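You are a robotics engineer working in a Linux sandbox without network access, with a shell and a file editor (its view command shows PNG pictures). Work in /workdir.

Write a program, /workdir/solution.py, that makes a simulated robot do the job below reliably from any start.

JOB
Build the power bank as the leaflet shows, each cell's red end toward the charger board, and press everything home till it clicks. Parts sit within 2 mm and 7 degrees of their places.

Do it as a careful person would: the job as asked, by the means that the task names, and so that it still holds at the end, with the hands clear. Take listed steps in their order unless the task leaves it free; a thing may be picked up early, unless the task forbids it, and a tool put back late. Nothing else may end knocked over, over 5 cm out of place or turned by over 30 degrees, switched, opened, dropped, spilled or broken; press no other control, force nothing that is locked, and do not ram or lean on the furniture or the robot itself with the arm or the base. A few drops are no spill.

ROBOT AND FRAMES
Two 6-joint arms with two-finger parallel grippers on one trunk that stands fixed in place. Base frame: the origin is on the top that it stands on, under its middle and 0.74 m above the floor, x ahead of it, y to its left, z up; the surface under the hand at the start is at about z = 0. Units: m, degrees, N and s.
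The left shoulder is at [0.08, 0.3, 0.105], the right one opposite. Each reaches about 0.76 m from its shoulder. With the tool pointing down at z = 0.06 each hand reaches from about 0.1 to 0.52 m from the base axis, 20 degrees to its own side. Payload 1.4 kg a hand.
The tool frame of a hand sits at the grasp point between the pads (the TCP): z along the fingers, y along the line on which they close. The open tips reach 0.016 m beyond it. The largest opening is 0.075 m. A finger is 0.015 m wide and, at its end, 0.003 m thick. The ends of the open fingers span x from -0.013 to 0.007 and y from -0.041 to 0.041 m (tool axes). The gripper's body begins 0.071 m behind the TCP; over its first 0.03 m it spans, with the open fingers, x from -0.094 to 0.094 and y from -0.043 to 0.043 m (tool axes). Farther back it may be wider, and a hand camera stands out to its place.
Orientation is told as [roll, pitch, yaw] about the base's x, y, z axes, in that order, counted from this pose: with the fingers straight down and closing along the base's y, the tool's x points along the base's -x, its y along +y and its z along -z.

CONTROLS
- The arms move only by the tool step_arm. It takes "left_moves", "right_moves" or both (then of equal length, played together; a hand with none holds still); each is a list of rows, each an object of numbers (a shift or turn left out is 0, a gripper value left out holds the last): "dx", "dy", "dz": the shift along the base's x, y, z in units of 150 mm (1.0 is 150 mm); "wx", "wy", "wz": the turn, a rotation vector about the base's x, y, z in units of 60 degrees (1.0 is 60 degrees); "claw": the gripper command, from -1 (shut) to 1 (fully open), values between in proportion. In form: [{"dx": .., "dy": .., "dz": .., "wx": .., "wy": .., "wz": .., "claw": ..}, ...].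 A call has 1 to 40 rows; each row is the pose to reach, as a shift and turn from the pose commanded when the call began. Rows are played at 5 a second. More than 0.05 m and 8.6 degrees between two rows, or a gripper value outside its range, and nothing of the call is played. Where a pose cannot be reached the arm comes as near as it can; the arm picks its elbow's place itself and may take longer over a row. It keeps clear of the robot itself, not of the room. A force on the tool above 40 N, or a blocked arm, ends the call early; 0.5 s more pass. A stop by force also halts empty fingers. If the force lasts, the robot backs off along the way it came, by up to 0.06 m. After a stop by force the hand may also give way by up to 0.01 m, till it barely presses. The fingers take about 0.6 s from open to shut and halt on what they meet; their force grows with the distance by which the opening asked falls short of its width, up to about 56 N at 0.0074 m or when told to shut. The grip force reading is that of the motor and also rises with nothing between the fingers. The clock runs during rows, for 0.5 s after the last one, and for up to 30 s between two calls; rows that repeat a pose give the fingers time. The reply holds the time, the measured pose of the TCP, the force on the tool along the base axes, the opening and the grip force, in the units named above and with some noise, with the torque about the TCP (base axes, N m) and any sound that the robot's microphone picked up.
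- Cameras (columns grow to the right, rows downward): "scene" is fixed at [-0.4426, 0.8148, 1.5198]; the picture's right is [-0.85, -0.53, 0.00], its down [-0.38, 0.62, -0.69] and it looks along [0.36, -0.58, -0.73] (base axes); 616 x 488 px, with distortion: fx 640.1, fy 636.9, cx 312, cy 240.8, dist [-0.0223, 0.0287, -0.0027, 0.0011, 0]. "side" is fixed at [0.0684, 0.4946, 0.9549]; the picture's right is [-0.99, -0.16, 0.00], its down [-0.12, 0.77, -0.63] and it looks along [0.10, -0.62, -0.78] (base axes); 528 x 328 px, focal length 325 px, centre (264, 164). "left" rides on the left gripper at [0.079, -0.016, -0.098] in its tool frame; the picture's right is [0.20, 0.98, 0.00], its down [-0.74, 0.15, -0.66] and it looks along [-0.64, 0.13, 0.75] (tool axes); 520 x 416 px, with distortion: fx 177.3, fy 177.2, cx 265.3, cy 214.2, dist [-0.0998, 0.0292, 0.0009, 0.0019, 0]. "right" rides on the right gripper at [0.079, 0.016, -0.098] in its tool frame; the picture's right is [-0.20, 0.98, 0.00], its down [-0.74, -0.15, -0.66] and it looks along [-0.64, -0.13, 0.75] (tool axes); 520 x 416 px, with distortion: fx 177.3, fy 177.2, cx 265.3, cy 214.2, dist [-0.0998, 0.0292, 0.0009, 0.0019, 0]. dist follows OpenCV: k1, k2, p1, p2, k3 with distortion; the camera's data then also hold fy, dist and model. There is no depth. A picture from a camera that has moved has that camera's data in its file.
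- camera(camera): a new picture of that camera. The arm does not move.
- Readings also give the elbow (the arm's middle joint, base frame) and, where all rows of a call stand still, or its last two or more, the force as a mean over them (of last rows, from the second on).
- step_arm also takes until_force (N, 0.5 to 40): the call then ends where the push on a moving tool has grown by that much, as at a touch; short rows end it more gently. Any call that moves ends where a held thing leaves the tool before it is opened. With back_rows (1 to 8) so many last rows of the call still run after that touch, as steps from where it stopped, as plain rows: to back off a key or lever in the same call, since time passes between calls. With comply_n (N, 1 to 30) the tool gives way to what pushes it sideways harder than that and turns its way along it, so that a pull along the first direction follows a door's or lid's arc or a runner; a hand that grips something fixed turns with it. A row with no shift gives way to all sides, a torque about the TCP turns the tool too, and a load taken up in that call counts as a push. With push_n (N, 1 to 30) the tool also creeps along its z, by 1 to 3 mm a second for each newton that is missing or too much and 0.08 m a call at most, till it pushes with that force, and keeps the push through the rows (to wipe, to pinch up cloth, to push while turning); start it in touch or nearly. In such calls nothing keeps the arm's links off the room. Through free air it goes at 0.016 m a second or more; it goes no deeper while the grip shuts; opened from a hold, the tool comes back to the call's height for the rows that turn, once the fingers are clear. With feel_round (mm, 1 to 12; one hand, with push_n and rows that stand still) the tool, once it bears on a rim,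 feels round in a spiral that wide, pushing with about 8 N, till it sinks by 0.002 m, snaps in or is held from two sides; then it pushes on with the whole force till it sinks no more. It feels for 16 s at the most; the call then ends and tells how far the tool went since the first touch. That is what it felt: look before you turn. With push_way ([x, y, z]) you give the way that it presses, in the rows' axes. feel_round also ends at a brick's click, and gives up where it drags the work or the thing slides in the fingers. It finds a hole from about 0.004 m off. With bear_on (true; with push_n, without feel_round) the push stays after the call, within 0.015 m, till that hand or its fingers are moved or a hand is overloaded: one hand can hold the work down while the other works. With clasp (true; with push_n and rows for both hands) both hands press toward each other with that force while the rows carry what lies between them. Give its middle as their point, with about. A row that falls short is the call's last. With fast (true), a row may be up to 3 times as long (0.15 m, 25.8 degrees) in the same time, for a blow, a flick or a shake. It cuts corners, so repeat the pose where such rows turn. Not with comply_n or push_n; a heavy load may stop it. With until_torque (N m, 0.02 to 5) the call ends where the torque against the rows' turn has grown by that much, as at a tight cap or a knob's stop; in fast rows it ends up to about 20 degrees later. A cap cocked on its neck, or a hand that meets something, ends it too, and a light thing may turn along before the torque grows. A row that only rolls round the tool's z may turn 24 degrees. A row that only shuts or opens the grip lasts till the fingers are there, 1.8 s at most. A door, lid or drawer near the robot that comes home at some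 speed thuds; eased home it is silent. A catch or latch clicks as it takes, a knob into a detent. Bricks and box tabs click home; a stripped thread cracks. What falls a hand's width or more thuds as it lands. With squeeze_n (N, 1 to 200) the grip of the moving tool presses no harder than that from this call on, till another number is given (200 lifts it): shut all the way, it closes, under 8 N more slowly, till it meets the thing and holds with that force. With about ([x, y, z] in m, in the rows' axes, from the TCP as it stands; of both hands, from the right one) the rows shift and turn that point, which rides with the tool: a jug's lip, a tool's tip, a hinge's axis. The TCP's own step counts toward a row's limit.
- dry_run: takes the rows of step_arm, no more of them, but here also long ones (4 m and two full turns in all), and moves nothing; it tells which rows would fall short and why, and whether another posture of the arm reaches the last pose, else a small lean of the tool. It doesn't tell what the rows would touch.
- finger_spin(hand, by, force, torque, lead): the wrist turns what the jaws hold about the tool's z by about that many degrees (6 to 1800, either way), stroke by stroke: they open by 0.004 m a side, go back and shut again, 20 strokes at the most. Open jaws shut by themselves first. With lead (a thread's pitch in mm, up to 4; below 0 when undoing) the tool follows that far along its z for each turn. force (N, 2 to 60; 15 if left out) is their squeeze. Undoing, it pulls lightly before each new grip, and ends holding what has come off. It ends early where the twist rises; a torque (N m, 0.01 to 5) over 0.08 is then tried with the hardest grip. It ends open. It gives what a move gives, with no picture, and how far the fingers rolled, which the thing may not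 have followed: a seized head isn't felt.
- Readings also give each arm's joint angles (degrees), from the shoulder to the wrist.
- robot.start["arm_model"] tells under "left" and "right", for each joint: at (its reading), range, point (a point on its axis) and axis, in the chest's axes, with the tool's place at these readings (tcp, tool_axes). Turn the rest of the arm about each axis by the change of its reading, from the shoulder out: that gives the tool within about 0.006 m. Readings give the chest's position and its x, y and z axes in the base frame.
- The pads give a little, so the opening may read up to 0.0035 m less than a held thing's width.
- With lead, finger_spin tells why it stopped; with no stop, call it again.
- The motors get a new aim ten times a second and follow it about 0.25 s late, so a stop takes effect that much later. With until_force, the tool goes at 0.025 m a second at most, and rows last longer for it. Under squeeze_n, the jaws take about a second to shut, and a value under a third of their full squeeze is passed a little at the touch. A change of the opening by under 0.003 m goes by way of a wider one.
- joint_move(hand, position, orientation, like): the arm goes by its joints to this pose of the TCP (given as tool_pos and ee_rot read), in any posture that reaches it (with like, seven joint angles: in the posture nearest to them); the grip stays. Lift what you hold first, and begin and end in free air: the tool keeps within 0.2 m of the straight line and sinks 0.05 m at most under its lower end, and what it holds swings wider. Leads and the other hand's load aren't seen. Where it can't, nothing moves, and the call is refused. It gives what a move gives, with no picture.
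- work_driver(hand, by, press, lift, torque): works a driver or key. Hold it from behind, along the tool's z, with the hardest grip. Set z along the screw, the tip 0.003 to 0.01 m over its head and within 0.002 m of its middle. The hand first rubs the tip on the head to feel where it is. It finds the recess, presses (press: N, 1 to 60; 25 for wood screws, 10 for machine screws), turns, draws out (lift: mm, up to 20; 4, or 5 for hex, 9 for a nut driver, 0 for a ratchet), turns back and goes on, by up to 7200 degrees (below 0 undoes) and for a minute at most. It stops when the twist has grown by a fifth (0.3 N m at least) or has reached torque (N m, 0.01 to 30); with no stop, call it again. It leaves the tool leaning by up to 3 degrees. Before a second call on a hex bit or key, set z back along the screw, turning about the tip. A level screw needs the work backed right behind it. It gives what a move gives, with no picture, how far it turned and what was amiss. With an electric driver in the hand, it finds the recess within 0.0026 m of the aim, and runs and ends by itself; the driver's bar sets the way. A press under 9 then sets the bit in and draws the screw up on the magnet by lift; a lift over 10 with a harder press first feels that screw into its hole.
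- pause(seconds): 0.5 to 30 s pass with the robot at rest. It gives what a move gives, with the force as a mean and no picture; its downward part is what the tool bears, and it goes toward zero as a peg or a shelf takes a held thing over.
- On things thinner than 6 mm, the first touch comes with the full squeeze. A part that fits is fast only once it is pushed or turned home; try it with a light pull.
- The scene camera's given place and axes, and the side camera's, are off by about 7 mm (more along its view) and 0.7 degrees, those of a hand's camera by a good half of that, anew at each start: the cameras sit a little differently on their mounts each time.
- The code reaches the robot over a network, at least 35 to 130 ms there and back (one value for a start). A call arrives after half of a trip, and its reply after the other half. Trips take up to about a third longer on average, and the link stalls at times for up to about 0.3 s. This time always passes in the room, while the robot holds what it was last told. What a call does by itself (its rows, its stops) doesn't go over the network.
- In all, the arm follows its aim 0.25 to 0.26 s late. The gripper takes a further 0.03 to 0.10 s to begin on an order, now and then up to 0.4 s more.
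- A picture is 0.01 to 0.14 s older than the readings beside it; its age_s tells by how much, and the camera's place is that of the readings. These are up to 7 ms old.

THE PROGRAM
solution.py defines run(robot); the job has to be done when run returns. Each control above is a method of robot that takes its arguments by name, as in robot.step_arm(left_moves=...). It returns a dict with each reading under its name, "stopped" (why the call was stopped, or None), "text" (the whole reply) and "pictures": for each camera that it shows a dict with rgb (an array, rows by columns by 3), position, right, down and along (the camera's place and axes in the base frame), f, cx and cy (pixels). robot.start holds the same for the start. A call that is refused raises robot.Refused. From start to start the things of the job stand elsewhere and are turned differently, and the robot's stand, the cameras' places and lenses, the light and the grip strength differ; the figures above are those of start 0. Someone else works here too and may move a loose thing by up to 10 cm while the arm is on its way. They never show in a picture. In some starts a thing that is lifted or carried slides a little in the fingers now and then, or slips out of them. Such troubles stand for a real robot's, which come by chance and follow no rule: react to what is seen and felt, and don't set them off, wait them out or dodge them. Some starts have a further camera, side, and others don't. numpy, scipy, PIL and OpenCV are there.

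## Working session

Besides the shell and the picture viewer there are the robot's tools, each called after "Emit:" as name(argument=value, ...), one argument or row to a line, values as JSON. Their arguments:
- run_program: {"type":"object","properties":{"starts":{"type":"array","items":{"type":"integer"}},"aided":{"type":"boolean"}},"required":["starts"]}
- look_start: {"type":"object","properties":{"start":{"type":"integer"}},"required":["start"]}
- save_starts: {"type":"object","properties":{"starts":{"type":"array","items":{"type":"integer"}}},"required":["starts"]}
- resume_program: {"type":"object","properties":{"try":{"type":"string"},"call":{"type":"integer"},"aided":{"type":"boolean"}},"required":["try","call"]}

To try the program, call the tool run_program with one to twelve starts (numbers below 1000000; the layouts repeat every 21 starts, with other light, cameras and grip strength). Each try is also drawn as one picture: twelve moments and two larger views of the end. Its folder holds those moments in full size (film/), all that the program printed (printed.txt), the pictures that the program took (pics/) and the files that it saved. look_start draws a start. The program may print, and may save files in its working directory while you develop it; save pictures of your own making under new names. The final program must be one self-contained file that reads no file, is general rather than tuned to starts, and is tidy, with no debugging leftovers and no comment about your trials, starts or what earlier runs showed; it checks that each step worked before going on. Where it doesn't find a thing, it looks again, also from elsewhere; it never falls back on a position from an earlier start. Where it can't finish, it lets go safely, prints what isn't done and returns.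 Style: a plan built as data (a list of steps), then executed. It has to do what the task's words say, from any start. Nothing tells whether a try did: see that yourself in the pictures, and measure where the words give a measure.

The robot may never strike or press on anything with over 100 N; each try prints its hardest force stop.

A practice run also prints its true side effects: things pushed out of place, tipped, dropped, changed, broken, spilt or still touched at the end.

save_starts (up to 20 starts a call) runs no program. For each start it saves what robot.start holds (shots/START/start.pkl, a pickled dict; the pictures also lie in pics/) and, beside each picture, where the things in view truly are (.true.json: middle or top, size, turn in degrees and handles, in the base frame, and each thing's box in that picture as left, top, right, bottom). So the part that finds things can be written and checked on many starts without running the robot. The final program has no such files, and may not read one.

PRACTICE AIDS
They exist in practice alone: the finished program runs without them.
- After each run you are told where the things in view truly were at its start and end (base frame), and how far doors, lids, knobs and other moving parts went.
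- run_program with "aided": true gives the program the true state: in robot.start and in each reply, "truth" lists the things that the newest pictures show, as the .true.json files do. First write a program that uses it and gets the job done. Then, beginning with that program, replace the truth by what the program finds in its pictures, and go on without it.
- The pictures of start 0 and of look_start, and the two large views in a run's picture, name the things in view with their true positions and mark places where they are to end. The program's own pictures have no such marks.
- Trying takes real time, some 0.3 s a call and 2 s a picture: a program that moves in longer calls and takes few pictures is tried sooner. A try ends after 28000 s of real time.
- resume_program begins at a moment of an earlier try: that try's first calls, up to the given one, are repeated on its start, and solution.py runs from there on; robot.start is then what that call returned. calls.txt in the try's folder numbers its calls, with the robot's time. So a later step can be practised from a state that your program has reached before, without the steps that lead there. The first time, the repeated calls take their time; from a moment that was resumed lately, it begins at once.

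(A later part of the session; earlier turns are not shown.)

Emit:
resume_program(
  try="013_start14",
  call=44,
  aided=true,
)

```text
start 14: the program ran to its end; ended at 92 s after 28 calls; force stops 0; side effects: none; picture: runs/014_start14/film.png
truly, at the start (base frame, m): white bank shell middle [0.282, -0.311, 0.012], turned -86.0 degrees; red contact strip middle [0.368, -0.119, 0.014], turned 4.0 degrees; yellow contact strip middle [0.414, -0.115, 0.014], turned 4.0 degrees; black contact strip middle [0.46, -0.112, 0.014], turned 4.0 degrees; charger board middle [0.281, -0.1, 0.018], turned -86.0 degrees; level display middle [0.15, -0.347, 0.008], turned 166.0 degrees; blue button cap middle [0.276, -0.464, 0.013], turned -12.0 degrees; round green cell middle [0.491, -0.592, 0.009], turned -89.0 degrees; round green cell middle [0.117, -0.528, 0.009], turned 92.0 degrees; round green cell middle [0.297, -0.603, 0.009], turned -175.0 degrees; round green cell middle [0.189, -0.42, 0.009], turned 39.0 degrees; round green cell middle [0.149, -0.431, 0.009], turned -118.0 degrees; round green cell middle [0.457, -0.471, 0.014], turned 103.0 degrees; orange cell strap middle [0.199, -0.667, 0.013], turned -76.0 degrees; orange cell strap middle [0.296, -0.642, 0.013], turned -76.0 degrees; blue bank lid middle [0.388, -0.321, 0.019], turned -97.0 degrees
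truly, at the end (base frame, m): white bank shell middle [0.282, -0.311, 0.012], turned -86.0 degrees; red contact strip middle [0.368, -0.119, 0.014], turned 4.0 degrees; yellow contact strip middle [0.414, -0.115, 0.014], turned 4.0 degrees; black contact strip middle [0.46, -0.112, 0.014], turned 4.0 degrees; charger board middle [0.281, -0.1, 0.018], turned -86.0 degrees; level display middle [0.15, -0.347, 0.008], turned 166.0 degrees; blue button cap middle [0.276, -0.464, 0.013], turned -12.0 degrees; round green cell middle [0.491, -0.592, 0.009], turned -89.0 degrees; round green cell middle [0.117, -0.528, 0.009], turned 92.0 degrees; round green cell middle [0.297, -0.603, 0.009], turned -175.0 degrees; round green cell middle [0.189, -0.42, 0.009], turned 39.0 degrees; round green cell middle [0.149, -0.431, 0.009], turned -118.0 degrees; round green cell middle [0.457, -0.471, 0.014], turned 103.0 degrees; orange cell strap middle [0.199, -0.667, 0.013], turned -76.0 degrees; orange cell strap middle [0.296, -0.642, 0.013], turned -76.0 degrees; blue bank lid middle [0.388, -0.321, 0.019], turned -97.0 degrees
calls 72 sim 92 real 21 cpu 1
```

```bash
cd /workdir && ls -la . src w runs && wc -l src/*.py
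```

```text
.:
total 40
drwxr-xr-x  8 agent agent 4096 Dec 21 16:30 .
drwxr-xr-x 22 root  root  4096 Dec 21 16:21 ..
drwxr-xr-x  2 agent agent 4096 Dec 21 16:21 pics
drwxr-xr-x 20 agent agent 4096 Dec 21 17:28 runs
drwxr-xr-x 42 agent agent 4096 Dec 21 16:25 shots
-rw-r--r--  1 agent agent  534 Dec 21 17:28 solution.py
drwxr-xr-x  2 agent agent 4096 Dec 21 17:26 src
drwxr-xr-x  3 agent agent 4096 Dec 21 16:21 start0
drwxr-xr-x  3 agent agent 4096 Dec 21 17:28 w

runs:
total 80
drwxr-xr-x 20 agent agent 4096 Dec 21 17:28 .
drwxr-xr-x  8 agent agent 4096 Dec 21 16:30 ..
drwxr-xr-x  3 agent agent 4096 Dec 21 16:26 003_start1
drwxr-xr-x  4 agent agent 4096 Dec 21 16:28 004_start4
drwxr-xr-x  4 agent agent 4096 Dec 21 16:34 005_start4
drwxr-xr-x  4 agent agent 4096 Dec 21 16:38 006_start12
drwxr-xr-x  4 agent agent 4096 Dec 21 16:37 006_start13
drwxr-xr-x  4 agent agent 4096 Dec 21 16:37 006_start5
drwxr-xr-x  4 agent agent 4096 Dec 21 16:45 007_start1
drwxr-xr-x  4 agent agent 4096 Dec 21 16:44 007_start11
drwxr-xr-x  4 agent agent 4096 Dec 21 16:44 007_start7
drwxr-xr-x  4 agent agent 4096 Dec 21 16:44 007_start9
drwxr-xr-x  4 agent agent 4096 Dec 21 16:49 008_start2
drwxr-xr-x  4 agent agent 4096 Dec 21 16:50 009_start2
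drwxr-xr-x  4 agent agent 4096 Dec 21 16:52 010_start2
drwxr-xr-x  4 agent agent 4096 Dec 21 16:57 011_start10
drwxr-xr-x  4 agent agent 4096 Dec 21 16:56 011_start13
drwxr-xr-x  4 agent agent 4096 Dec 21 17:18 012_start10
drwxr-xr-x  4 agent agent 4096 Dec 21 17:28 013_start14
drwxr-xr-x  4 agent agent 4096 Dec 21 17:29 014_start14

src:
total 96
drwxr-xr-x 2 agent agent  4096 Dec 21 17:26 .
drwxr-xr-x 8 agent agent  4096 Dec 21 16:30 ..
-rw-r--r-- 1 agent agent  2580 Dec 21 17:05 a_geom.py
-rw-r--r-- 1 agent agent 10123 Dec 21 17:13 b_shapes.py
-rw-r--r-- 1 agent agent 12771 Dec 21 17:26 c_vision.py
-rw-r--r-- 1 agent agent  9497 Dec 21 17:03 d_arm.py
-rw-r--r-- 1 agent agent  4072 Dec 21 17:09 e_kit.py
-rw-r--r-- 1 agent agent  6208 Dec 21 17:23 f_room.py
-rw-r--r-- 1 agent agent  5445 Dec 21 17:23 g_grips.py
-rw-r--r-- 1 agent agent 10602 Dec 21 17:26 h_bench.py
-rw-r--r-- 1 agent agent  6380 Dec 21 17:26 i_work.py
-rw-r--r-- 1 agent agent  1020 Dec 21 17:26 j_plan.py

w:
total 43636
drwxr-xr-x 3 agent agent     4096 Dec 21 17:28 .
drwxr-xr-x 8 agent agent     4096 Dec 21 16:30 ..
drwxr-xr-x 2 agent agent     4096 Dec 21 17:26 __pycache__
-rw-r--r-- 1 agent agent   986152 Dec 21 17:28 a.png
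-rw-r--r-- 1 agent agent   574375 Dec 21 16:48 b.png
-rw-r--r-- 1 agent agent     4765 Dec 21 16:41 ba.py
-rw-r--r-- 1 agent agent     1840 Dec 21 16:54 ba_board.py
-rw-r--r-- 1 agent agent     1480 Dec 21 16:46 ba_fing.py
-rw-r--r-- 1 agent agent     3518 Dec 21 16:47 ba_fing2.py
-rw-r--r-- 1 agent agent     2344 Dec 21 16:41 ba_shell.py
-rw-r--r-- 1 agent agent    68698 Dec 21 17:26 bank.py
-rw-r--r-- 1 agent agent     5568 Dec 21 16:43 base.py
-rw-r--r-- 1 agent agent 32477425 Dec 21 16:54 board_views.pkl
-rw-r--r-- 1 agent agent     2724 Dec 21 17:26 dev.py
-rw-r--r-- 1 agent agent     1083 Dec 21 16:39 fit_shell.py
-rw-r--r-- 1 agent agent     4752 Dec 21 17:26 hook.py
-rw-r--r-- 1 agent agent     1489 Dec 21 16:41 kcal.py
-rw-r--r-- 1 agent agent      970 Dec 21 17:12 lay.py
-rw-r--r-- 1 agent agent       43 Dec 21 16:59 mk.sh
-rw-r--r-- 1 agent agent      915 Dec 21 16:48 o1.py
-rw-r--r-- 1 agent agent      384 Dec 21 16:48 o2.py
-rw-r--r-- 1 agent agent      597 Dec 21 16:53 o3.py
-rw-r--r-- 1 agent agent     2329 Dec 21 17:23 plantest.py
-rw-r--r-- 1 agent agent  2482739 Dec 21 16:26 sc0.png
-rw-r--r-- 1 agent agent  2630887 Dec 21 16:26 sc1.png
-rw-r--r-- 1 agent agent  2459623 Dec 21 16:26 sc2.png
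-rw-r--r-- 1 agent agent  1256683 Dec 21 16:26 sc3.png
-rw-r--r-- 1 agent agent     2100 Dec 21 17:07 shapefit.py
-rw-r--r-- 1 agent agent    19372 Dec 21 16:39 shell_006_start12.pkl
-rw-r--r-- 1 agent agent    11386 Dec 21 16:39 shell_006_start13.pkl
-rw-r--r-- 1 agent agent    11386 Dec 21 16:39 shell_006_start5.pkl
-rw-r--r-- 1 agent agent  1526431 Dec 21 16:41 shell_views.pkl
-rw-r--r-- 1 agent agent     1421 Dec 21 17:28 show.py
-rw-r--r-- 1 agent agent      330 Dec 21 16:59 t1.py
-rw-r--r-- 1 agent agent      749 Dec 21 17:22 t10.py
-rw-r--r-- 1 agent agent      361 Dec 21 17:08 t11.py
-rw-r--r-- 1 agent agent     1052 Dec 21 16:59 t2.py
-rw-r--r-- 1 agent agent      661 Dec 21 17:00 t3.py
-rw-r--r-- 1 agent agent     2247 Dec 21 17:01 t4.py
-rw-r--r-- 1 agent agent     1155 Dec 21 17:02 t5.py
-rw-r--r-- 1 agent agent      834 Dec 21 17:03 t6.py
-rw-r--r-- 1 agent agent     1231 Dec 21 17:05 t7.py
-rw-r--r-- 1 agent agent      544 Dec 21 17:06 t8.py
-rw-r--r-- 1 agent agent     1240 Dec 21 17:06 t9.py
-rw-r--r-- 1 agent agent      620 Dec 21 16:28 util.py
-rw-r--r-- 1 agent agent     5175 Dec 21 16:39 vis0.py
  100 src/a_geom.py
  223 src/b_shapes.py
  244 src/c_vision.py
  196 src/d_arm.py
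   92 src/e_kit.py
  113 src/f_room.py
  122 src/g_grips.py
  222 src/h_bench.py
  144 src/i_work.py
   19 src/j_plan.py
 1475 total
```

```bash
cd /workdir && cat src/a_geom.py src/b_shapes.py src/c_vision.py
```

```text
"""Builds the power bank with the right arm, guided by its hand camera.

Lengths are in mm and angles in degrees. A pose is a 4 x 4 matrix. The hand's frame is the
tool's, moved out to the middle between the fingertips. A part's frame lies in the middle of
its underside and has the shell's axes once the part is seated; the shell's x runs from the
board to the far end.
"""
import functools
import itertools
from dataclasses import dataclass, field

import cv2
import numpy as np
from scipy.spatial import ConvexHull
from scipy.spatial.transform import Rotation


class Trouble(Exception):
    """An attempt did not come off; the step may be tried again."""


# ---------------------------------------------------------------- poses

def frame(origin=(0, 0, 0), turn=(0, 0, 0)):
    """The pose with this origin and this rotation vector."""
    pose = np.eye(4)
    pose[:3, :3] = cv2.Rodrigues(np.radians(np.array(turn, float)))[0]
    pose[:3, 3] = origin
    return pose


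def from_axes(origin, x, y, z):
    u, _, v = np.linalg.svd(np.array([x, y, z], float).T)
    pose = frame(origin)
    pose[:3, :3] = u @ v
    return pose


def inverse(pose):
    out = np.eye(4)
    out[:3, :3] = pose[:3, :3].T
    out[:3, 3] = -pose[:3, :3].T @ pose[:3, 3]
    return out


def carry(pose, points):
    return np.asarray(points, float) @ pose[:3, :3].T + pose[:3, 3]


def nudged(pose, step):
    """The pose shifted by step[:3] and turned about its own origin by step[3:], in outer axes."""
    out = frame(turn=step[3:]) @ pose
    out[:3, 3] = pose[:3, 3] + step[:3]
    return out


def offset(pose, origin):
    """The step that takes origin to pose; undoes nudged."""
    turn = Rotation.from_matrix(pose[:3, :3] @ origin[:3, :3].T).as_rotvec(degrees=True)
    return np.r_[pose[:3, 3] - origin[:3, 3], turn]


def raised(pose, height):
    return frame((0, 0, height)) @ pose


def length(vectors):
    return np.linalg.norm(vectors, axis=-1)


def unit(vectors):
    vectors = np.asarray(vectors, float)
    return vectors / np.maximum(length(vectors), 1e-12)[..., None]


def heading(vector):
    return np.degrees(np.arctan2(vector[1], vector[0]))


def direction(angle):
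    return np.array([np.cos(np.radians(angle)), np.sin(np.radians(angle)), 0])


def wrapped(angle):
    return (angle + 180) % 360 - 180


def angle_between(a, b):
    return np.degrees(np.arccos(np.clip(unit(a) @ unit(b), -1, 1)))


def spread(*deviations):
    return np.diag(np.square(deviations, dtype=float))


UP = np.array([0, 0, 1.0])
DOWN = frame(turn=(0, 180, 0))
TIP = frame((0, 0, 16))


# ---------------------------------------------------------------- shapes

# For each colour, the mix of red, green and blue that rises at an edge into it.
TINTS = {
    'white': (1, 0, 0), 'black': (-0.6, -0.8, -0.6), 'green': (-0.8, 1, -0.4),
    'red': (1, -1, 0), 'orange': (0.8, -0.2, -0.6), 'yellow': (0.5, 0.3, -0.8),
    'blue': (-0.7, -0.5, 1.1), 'cyan': (-0.3, 0.4, 0.4), 'gap': (0.7, 0, -1.1),
    'silver': (0.5, 0, 0.5), 'circuit': (-1, 1.2, -0.5), 'peg': (0.5, -1.5, 0),
}
COLOURS, TINT_TABLE = list(TINTS), np.array(list(TINTS.values()))


@dataclass
class Edges:
    """Points on edges, each with the way along the edge, the way into its colour, and that colour."""
    points: np.ndarray
    along: np.ndarray
    inward: np.ndarray
    colours: np.ndarray

    def __getitem__(self, chosen):
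        return Edges(*(column[chosen] for column in vars(self).values()))

    def __len__(self):
        return len(self.points)

    @staticmethod
    def joined(pieces):
        return Edges(*(np.concatenate(column) for column in zip(*(vars(p).values() for p in pieces))))


def line(a, b, inward, colour, step=2.0):
    a, b = np.array(a, float), np.array(b, float)
    count = max(1, round(length(b - a) / step))
    points = a + (np.arange(count)[:, None] + 0.5) / count * (b - a)
    return Edges(points, *(np.array([row] * count) for row in (unit(b - a), unit(inward), COLOURS.index(colour))))


def rectangle(x, y, z, colour, step=1.5):
    corners = np.array([(x[0], y[0], z), (x[1], y[0], z), (x[1], y[1], z), (x[0], y[1], z)], float)
    return [line(a + 0.1 * (b - a), b - 0.1 * (b - a), np.cross(UP, b - a), colour, step)
            for a, b in zip(corners, np.roll(corners, -1, 0))]


class Solid:
    """A convex body. Its outline serves to fit poses if it has a colour, or one to stand out against."""

    def __init__(self, points, colour=None, against=None, step=2.0):
        hull = ConvexHull(np.array(points, float))
        self.corners, self.colour = hull.points[hull.vertices], colour
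        self.planes = np.unique(hull.equations.round(5) + 0.0, axis=0)
        self.middle = self.corners.mean(0)
        self.radius = length(self.corners - self.middle).max()
        self.edges = None
        if colour or against:
            touches = np.abs(self.corners @ self.planes[:, :3].T + self.planes[:, 3]) < 0.003
            pieces, faces = [], []
            for i, j in itertools.combinations(range(len(self.corners)), 2):
                normals = self.planes[touches[i] & touches[j], :3]
                if len(normals) == 2:
                    inward = normals.sum(0) * (1 if against else -1)
                    pieces.append(line(self.corners[i], self.corners[j], inward, colour or against, step))
                    faces += [normals] * len(pieces[-1])
            self.edges, self.faces = Edges.joined(pieces), np.array(faces)

    def outline(self, eye):
        facing = np.einsum('nij,nj->ni', self.faces, eye - self.edges.points) > 0
        return self.edges[facing[:, 0] != facing[:, 1]]

    def distance(self, points):
        return (points @ self.planes[:, :3].T + self.planes[:, 3]).max(-1)

    def crossing(self, eye, points, margin=0.0):
        """How far before each point the ray from the eye enters the body (nan: it does not)."""
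        rays = points - eye
        rate = unit(rays) @ self.planes[:, :3].T
        reach = (margin - self.planes[:, 3] - self.planes[:, :3] @ eye) / np.where(rate == 0, 1e-9, rate)
        enter = np.where(rate < 0, reach, 0).max(1)
        leave = np.where(rate >= 0, reach, np.inf).min(1)
        return np.where(leave > enter, length(rays) - enter, np.nan)


def box(x, y, z, colour=None, **options):
    return Solid(list(itertools.product(x, y, z)), colour, **options)


def rod(a, b, radius, colour=None, sides=20, **options):
    a, b = np.array(a, float), np.array(b, float)
    across = np.linalg.svd((b - a)[None])[2][1:]
    ring = np.array([direction(360 * k / sides)[:2] for k in range(sides)]) @ across
    ring *= 2 * radius / (1 + np.cos(np.pi / sides))
    return Solid(np.vstack([a + ring, b + ring]), colour, **options)


def slab(x, y, z, rounding, colour, **options):
    """A plate with rounded corners that reaches x and y to either side."""
    arc = [rounding * (direction(a)[:2] - 1) + (x, y) for a in (0, 45, 90)]
    return Solid([(u * p[0], v * p[1], h) for p in arc for u in (-1, 1) for v in (-1, 1) for h in z],
                 colour, **options)


class Shape:
    """Solids, and marks: edges on their upper faces."""

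    def __init__(self, solids, marks=()):
        self.solids, self.marks = solids, list(marks)
        self.corners = np.vstack([s.corners for s in solids])
        self.middle = (self.corners.min(0) + self.corners.max(0)) / 2
        self.radius = length(self.corners - self.middle).max()

    def edges(self, eye):
        """The edges that can be seen from the eye, which is given in the shape's frame."""
        pieces = [m[m.points[:, 2] < eye[2]] for m in self.marks]
        for solid in self.solids:
            if solid.edges is not None:
                outline = solid.outline(eye)
                beside = outline.points - 0.4 * outline.inward
                for other in self.solids:
                    if other is not solid and solid.colour and other.colour == solid.colour:
                        free = np.isnan(other.crossing(eye, beside))
                        outline, beside = outline[free], beside[free]
                pieces.append(outline)
        edges = Edges.joined(pieces)
        return edges[~self.hides(eye, edges.points, -0.15)]

    def hides(self, eye, points, margin):
        hidden = np.zeros(len(points), bool)
        for solid in self.solids:
            hidden |= solid.crossing(eye, points, margin) > 0
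        return hidden

    def distance(self, points):
        return np.min([solid.distance(points) for solid in self.solids], 0)


def finger_points(side, opening):
    """A finger's front and back corners, inside and outside, at its tip, its knee and its root."""
    levels = ((0, 7, -6.9, 0, 2.8), (-26.7, 6.9, -29, 1.3, 7.7), (-51, 7.1, -49.6, 2.5, 17.7))
    return np.array([[(x, side * (opening / 2 + y), z) for x in (front, back) for y in (inner, outer)]
                     for z, front, back, inner, outer in levels])


def finger_edges(opening):
    """The fingers' outline as the hand camera sees it, when nearly shut or fully open."""
    pieces = []
    for side in (-1, 1):
        tip, knee, root = finger_points(side, opening)
        inner = 2 if side < 0 or opening > 55 else 0
        for a, b, start, end, inward, step in (
                (tip[1], knee[1], 0.15, 0.85, (0, -side, 0), 2), (knee[1], root[1], 0.1, 1, (0, -side, 0), 2),
                (tip[0], tip[1], 0.35, 0.65, (-1, 0, 0), 0.2), (tip[inner], root[inner], 0.1, 0.8, (0, side, 0), 3)):
            pieces.append(line(a + start * (b - a), a + end * (b - a), inward, 'black', step))
    return Edges.joined(pieces)


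def finger_skin(side):
    """Points all over a finger of the shut hand."""
    corners = finger_points(side, 0)
    rings = [np.array([np.interp(depth, -corners[:, 0, 2], column) for column in corners.reshape(3, 12).T]).reshape(4, 3)
             for depth in np.r_[0:12:1.5, 12:52:3]]
    return np.vstack([np.linspace(ring[k], ring[k + 2], int(length(ring[k + 2] - ring[k]) / 2.5) + 2)
                      for ring in rings for k in (0, 1)])


SKIN = {side: finger_skin(side) for side in (-1, 1)}
FINGERS = {side: Shape([Solid(finger_points(side, 0)[k:k + 2].reshape(-1, 3)) for k in (0, 1)])
           for side in (-1, 1)}
GRIPPER = Shape([box((-70, 8), (-62, 62), (-130, -51))])


def shell_shape():
    solids = [box((-89, 89), (-34, 34), (0, 3.9)),
              box((-60.5, -58.5), (-32, 32), (0, 15.8))]
    marks = []
    for s in (-1, 1):
        solids += [box((-53, 81), (9.9 * s, 12.1 * s), (0, 10.7)), box((-89, 89), (32 * s, 34 * s), (0, 24)),
                   box((87 * s, 89 * s), (-34, 34), (0, 24))]
        for edge, inward in ((0, -s), (2, s)):
            marks.append(line((s * (89 - edge), -29, 24), (s * (89 - edge), 29, 24), (inward, 0, 0), 'white'))
            marks += [line((a, s * (34 - edge), 24), (b, s * (34 - edge), 24), (0, inward, 0), 'white', 2.5)
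                      for a, b in ((-84, -31), (-11, 39), (59, 84))]
    return Shape(solids, marks)


def board_shape():
    sockets = [((-11.3, 2.3), (14.4, 27.3)), ((-11.3, 2.3), (-27.3, -14.4))]
    solids = [box((-11.5, 11.5), (-30, 30), (0, 1.6), 'circuit'),
              rod((5.2, -11.2, 1.6), (5.2, -11.2, 8.5), 1.6, 'peg', 8)]
    solids += [box(x, y, (1.6, 8)) for x, y in sockets]
    return Shape(solids, [edge for x, y in sockets for edge in rectangle(x, y, 8, 'silver')])


def display_shape():
    bars = [rectangle((-4.55, 4.55), (y - 1.15, y + 1.15), 15.2, 'cyan') for y in (-5.45, -1.82, 1.82, 5.45)]
    return Shape([box((-7, 7), (-9, 9), (0, 15.2), 'black', step=1.2)], sum(bars, []))


def strip_shape(colour):
    discs = [rod((1.5 * s, y, 8.6), (1.9 * s, y, 8.6), 5, sides=12, against=colour)
             for y in (-22.1, 0, 22.1) for s in (-1, 1)]
    return Shape([box((-1.5, 1.5), (-31, 31), (0, 16.5), colour)] + discs)


def strap_shape():
    wedges = [Solid([(x, y + w * s, z) for x in (-7, 7) for s in (-1, 1) for w, z in ((1.5, 0), (4.7, 4.4))], 'orange')
              for y in (-11, 11)]
    return Shape([box((-7, 7), (-34, 34), (4.4, 6), 'orange')] + wedges)


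def lid_shape():
    return Shape([slab(89, 34, (3, 5.4), 4.3, 'blue', step=3), box((-86.5, 86.5), (-31.5, 31.5), (1, 3))],
                 rectangle((-81.5, -65.7), (-6.8, 12.4), 5.4, 'gap'))


SHAPES = {
    'shell': shell_shape(), 'board': board_shape(), 'display': display_shape(),
    'strap': strap_shape(), 'lid': lid_shape(),
    'cap': Shape([rod((0, 0, 0), (0, 0, 15), 4, 'blue')]),
    'cell': Shape([rod((-24.5, 0, 0), (32.5, 0, 0), 9, 'green'), rod((-32.5, 0, 0), (-24.5, 0, 0), 9, 'red')]),
    'red strip': strip_shape('red'), 'yellow strip': strip_shape('yellow'), 'black strip': strip_shape('black'),
}


# ---------------------------------------------------------------- pictures

# For each colour, its first and last hue, its least and most saturation, and its least value.
HUES = {
    'red': (-15, 16, 0.42, 1, 0.15), 'orange': (16, 36, 0.45, 1, 0.2), 'yellow': (36, 62, 0.45, 1, 0.2),
    'green': (105, 170, 0.38, 1, 0.1), 'circuit': (95, 175, 0.13, 1, 0.1), 'cyan': (172, 210, 0.22, 1, 0.33),
    'blue': (206, 240, 0.28, 1, 0.15), 'table': (90, 168, 0.09, 0.33, 0.25),
}


class Lens:
    def __init__(self, picture):
        self.focal = np.array([picture['f'], picture.get('fy', picture['f'])])
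        self.centre = np.array([picture['cx'], picture['cy']]) - 0.5
        self.bend = picture.get('dist', (0, 0, 0, 0, 0))
        self.size = np.array(picture['rgb'].shape[1::-1])

    def bent(self, flat):
        k1, k2, p1, p2, k3 = self.bend
        x, y = flat[..., 0], flat[..., 1]
        r = x * x + y * y
        gain = 1 + r * (k1 + r * (k2 + r * k3))
        return np.stack([x * gain + 2 * p1 * x * y + p2 * (r + 2 * x * x),
                         y * gain + 2 * p2 * x * y + p1 * (r + 2 * y * y)], -1)

    def pixels(self, points):
        return self.bent(points[..., :2] / np.maximum(points[..., 2:], 1)) * self.focal + self.centre

    def rays(self, pixels):
        flat = wanted = (np.asarray(pixels, float) - self.centre) / self.focal
        for _ in range(20):
            flat = flat + 0.6 * (wanted - self.bent(flat))
        return np.concatenate([flat, np.ones_like(flat[..., :1])], -1)

    def holds(self, pixels, border=4):
        return ((pixels > border) & (pixels < self.size - 1 - border)).all(-1)


def sample(image, pixels, way=cv2.INTER_CUBIC):
    flat = np.clip(pixels.reshape(-1, 2), -9, 9999).astype(np.float32)
    rows = np.vstack([flat, np.zeros((512 - len(flat) % 512, 2), np.float32)]).reshape(-1, 512, 2)
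    values = cv2.remap(image, rows, None, way, borderMode=cv2.BORDER_REPLICATE)
    return values.reshape(-1, *image.shape[2:])[:len(flat)].reshape(pixels.shape[:-1] + image.shape[2:])


@dataclass
class Fit:
    """A pose found in a picture, with the share of the edges in view that bear it out."""
    pose: np.ndarray
    doubt: np.ndarray
    support: float = 0.0
    seen: float = 0.0


class View:
    """A picture of the hand camera, with the hand's pose and opening when it was taken."""

    def __init__(self, rgb, lens, joints, hand, mount, opening):
        self.rgb, self.lens, self.joints, self.opening = rgb, lens, joints, opening
        self.hand, self.mount = hand, mount

    @property
    def camera(self):
        return self.hand @ self.mount

    def mask(self, colour):
        hue, saturation, value = hsv_of(self)
        if colour in ('white', 'silver'):
            return (value > 0.36) & (saturation < 0.2) & ((np.abs(hue - 190) > 110) | (saturation < 0.06))
        if colour == 'black':
            return (value < 0.3) & (saturation < 0.3)
        if colour == 'shade':
            return (value < 0.62 * cv2.morphologyEx(value, cv2.MORPH_CLOSE, np.ones((17, 17)))) & (value < 0.25)
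        first, last, palest, fullest, darkest = HUES[colour]
        return ((hue - first) % 360 < last - first) & (saturation > palest) & (saturation <= fullest) & (value > darkest)

    def shows(self, colour, points):
        """1 for the points that show the colour, 0 for those that do not, nan for those out of sight."""
        shown = sample(self.mask(colour).astype(np.uint8), self.pixels(points), cv2.INTER_NEAREST)
        return np.where(self.in_sight(points), shown, np.nan)

    def patches(self, colour, height):
        """The patches of a colour as rectangles on a level: middle, length, width and heading."""
        mask = cv2.morphologyEx(self.mask(colour).astype(np.uint8), cv2.MORPH_CLOSE, np.ones((3, 3), np.uint8))
        for contour in cv2.findContours(mask, cv2.RETR_EXTERNAL, cv2.CHAIN_APPROX_NONE)[0]:
            if cv2.contourArea(contour) >= 6:
                points = self.on_level(contour[::len(contour) // 40 + 1, 0], height)
                if length(points - self.camera[:3, 3]).max() < 520:
                    middle, (a, b), angle = cv2.minAreaRect(points[:, :2].astype(np.float32))
                    yield np.r_[middle, height], max(a, b), min(a, b), angle + 90 * (b > a)

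    def tint_at(self, points, colour):
        return sample(self.rgb, self.pixels(points)) @ TINTS[colour]

    def pixels(self, points):
        return self.lens.pixels(carry(inverse(self.camera), points))

    def on_level(self, pixels, height):
        """Where the rays through these pixels meet the level plane at that height."""
        rays, eye = self.lens.rays(pixels) @ self.camera[:3, :3].T, self.camera[:3, 3]
        return eye + rays * ((height - eye[2]) / np.minimum(rays[..., 2], -1e-3))[..., None]

    def in_sight(self, points, others=()):
        """Which points are in the picture and hidden neither by the hand nor by the other shapes."""
        eye, clear = self.camera[:3, 3], self.lens.holds(self.pixels(points))
        hand = [(FINGERS[s], self.hand @ frame((0, s * self.opening / 2, 0))) for s in (-1, 1)]
        for shape, pose in hand + [(GRIPPER, self.hand)] + list(others):
            middle = carry(pose, shape.middle) - eye
            near = clear & (length(np.cross(unit(points - eye), middle)) < shape.radius + 2)
            if near.any():
                back = inverse(pose)
                clear[near] = ~shape.hides(carry(back, eye), carry(back, points[near]), 0.7)
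        return clear

    def edges(self, shape, pose, others=()):
        """The shape's edges in sight, and which share of those that face the camera they are."""
        edges = shape.edges(carry(inverse(pose), self.camera[:3, 3]))
        clear = self.in_sight(carry(pose, edges.points), others)
        return edges[clear], clear.sum() / max(len(edges), 1)

    def traced(self, edges, pose):
        """The edges' pixels, and there the ways along them and into their colour."""
        lay = inverse(self.camera) @ pose
        pixels, ahead, inside = (self.lens.pixels(carry(lay, edges.points + 0.05 * way))
                                 for way in (0, edges.along, edges.inward))
        along = unit(ahead - pixels)
        across = along[:, ::-1] * (1, -1)
        return pixels, along, across * np.sign((across * (inside - pixels)).sum(1))[:, None]

    def misses(self, edges, pose, reach):
        """How many pixels off the picture shows each edge, how surely, and how a step would move it."""
        pixels, along, across = self.traced(edges, pose)
        steps = np.arange(-reach - 1, reach + 1.1, 0.5)
        grid = (pixels[:, None, None] + steps[:, None, None] * across[:, None, None] +
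                np.array([-0.8, 0, 0.8])[:, None] * along[:, None, None])
        profile = np.einsum('nstc,nc->ns', sample(self.rgb, grid), TINT_TABLE[edges.colours]) / 3
        rise, steps = profile[:, 2:] - profile[:, :-2], steps[2:-2]
        before, here, after = rise[:, :-2], rise[:, 1:-1], rise[:, 2:]
        merit = np.where((here >= before) & (here > after), np.minimum(here, 30), 0)
        best = np.arange(len(edges)), (merit * np.exp(-0.8 * (steps / reach) ** 2)).argmax(1)
        vertex = (before - after)[best] / np.minimum((before - 2 * here + after)[best], -1e-6)
        points, back = carry(pose, edges.points), inverse(self.camera)
        moves = np.stack([((self.lens.pixels(carry(back, points + 0.01 * axis)) - pixels) * across).sum(1)
                          for axis in np.eye(3)], 1) / 0.01
        turns = np.radians(np.cross(points - pose[:3, 3], moves))
        return (steps[best[1]] + np.clip(vertex, -2, 2) / 4, np.clip(merit[best] / 8 - 0.3, 0, 1),
                np.hstack([moves, turns]))

    def fit(self, shape, guess, doubt, others=(), start=None, reach=4):
        """The shape's pose in this picture; doubt is the covariance of the guess."""
        pose = guess if start is None else start
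        for turn, reach in enumerate((reach, reach, (reach + 2) // 2, 2, 2, 2)):
            if turn % 2 == 0:
                edges, seen = self.edges(shape, pose, others)
            if len(edges) < 8:
                return Fit(guess, doubt)
            step, cover, agree = settle_edges([self.misses(edges, pose, reach)], offset(guess, pose), doubt, reach)
            pose = nudged(pose, step)
        return Fit(pose, cover, agree, seen)

    def likeness(self, shape, pose, others=()):
        """The least share, over the shape's colours, of its edges that have their colour inside them."""
        edges, _ = self.edges(shape, pose, others)
        if len(edges) < 8:
            return 0
        pixels, _, across = self.traced(edges, pose)
        shares = [1]
        for index in np.unique(edges.colours):
            mine = edges.colours == index
            if COLOURS[index] in (*HUES, 'black', 'silver') and mine.sum() >= 6:
                mask = self.mask(COLOURS[index]).astype(np.uint8)
                inside = [sample(mask, pixels[mine] + k * across[mine], cv2.INTER_NEAREST) for k in (1, 2, 3)]
                shares.append(np.max(inside, 0).mean())
        return min(shares)

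    def search(self, shape, poses, span, others=(), keep=3, step=1.5):
        """Those of the poses, each shifted on its level by up to span, that suit the picture best."""
        found = []
        for pose in poses:
            edges, seen = self.edges(shape, pose, others)
            if len(edges) < 8:
                continue
            edges = edges[::len(edges) // 70 + 1]
            pixels, _, across = self.traced(edges, pose)
            points = carry(pose, edges.points)
            rates = np.array([self.pixels(points + axis) - pixels for axis in np.eye(3)[:2]])
            axes = [np.linspace(-span, span, 2 * int(min(span * np.median(length(r)) / step, 24)) + 3) for r in rates]
            shifts = np.stack(np.meshgrid(*axes), -1).reshape(-1, 2)
            spots = np.rint(pixels + np.tensordot(shifts, rates, 1)).astype(int)
            u, v = np.clip(spots, 0, self.lens.size - 1).transpose(2, 0, 1)
            mix = (across[:, :, None] * TINT_TABLE[edges.colours][:, None]).reshape(-1, 6).astype(np.float32)
            rise = np.einsum('snc,nc->sn', slopes_of(self)[v, u], mix)
            merit = np.clip(rise / 7, -0.3, 1).mean(1) * min(1, 0.5 + seen)
            found.append((merit.max(), frame((*shifts[merit.argmax()], 0)) @ pose))
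        return [pose for _, pose in sorted(found, key=lambda f: -f[0])[:keep]]


@functools.lru_cache(4)
def hsv_of(view):
    return cv2.split(cv2.cvtColor(cv2.GaussianBlur(view.rgb, (0, 0), 0.6) / 255, cv2.COLOR_RGB2HSV))


@functools.lru_cache(2)
def slopes_of(view):
    soft = cv2.GaussianBlur(view.rgb, (0, 0), 1.0)
    return np.dstack([cv2.Sobel(soft, cv2.CV_32F, *way) / 8 for way in ((1, 0), (0, 1))])


def settle_edges(measures, pull, doubt, reach):
    """The step that best meets the measured edges and the guess, its covariance, and the share met."""
    miss, sure, slope = (np.concatenate(column) for column in zip(*measures))
    slope = np.c_[slope, np.ones(len(miss))]
    prior = np.diag([0, 0, 0, 0, 0, 0, 1 / 0.3 ** 2])
    prior[:6, :6] = np.linalg.inv(doubt)
    worth = min(1, 40 / len(miss)) / 0.3 ** 2
    step = np.zeros(7)
    for width in reach * np.array([1, 0.6, 0.4, 0.3]):
        weight = worth * sure / (1 + ((miss - slope @ step) / width) ** 2) ** 2
        cover = np.linalg.inv(slope.T @ (slope * weight[:, None]) + prior)
        step = cover @ (slope.T @ (weight * miss) + prior @ np.r_[pull, 0])
    agree = (np.abs(miss - slope @ step) < 0.8) & (sure > 0.3)
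    return step[:6], cover[:6, :6], agree.mean()


def find_mount(views, given):
    """The camera's true pose in the hand's frame, from the outline of the fingers in the views."""
    alike = [View(v.rgb, v.lens, v.joints, np.eye(4), given, v.opening) for v in views]
    edges = [finger_edges(v.opening) for v in views]
    open_views = [v for v in alike if v.opening > 70]
    bright = cv2.GaussianBlur(np.percentile([v.rgb.mean(2) for v in open_views], 80, 0).astype(np.float32), (0, 0), 1)
    outline = finger_edges(75)

    def contrast(shift):
        pixels, _, across = open_views[0].traced(outline, frame(shift))
        return np.minimum(sample(bright, pixels - 1.5 * across) - sample(bright, pixels + 1.5 * across), 50).mean()

    pose = frame(max(itertools.product(range(-12, 13, 2), range(-10, 11, 2), range(-12, 13, 4)), key=contrast))
    for reach in (5, 4, 3, 2, 2, 2):
        measures = [v.misses(e, pose, reach) for v, e in zip(alike, edges)]
        step, _, _ = settle_edges(measures, offset(np.eye(4), pose), spread(5, 5, 5, 0.3, 0.3, 0.3), reach)
        pose = nudged(pose, step)
    return inverse(pose) @ given
```

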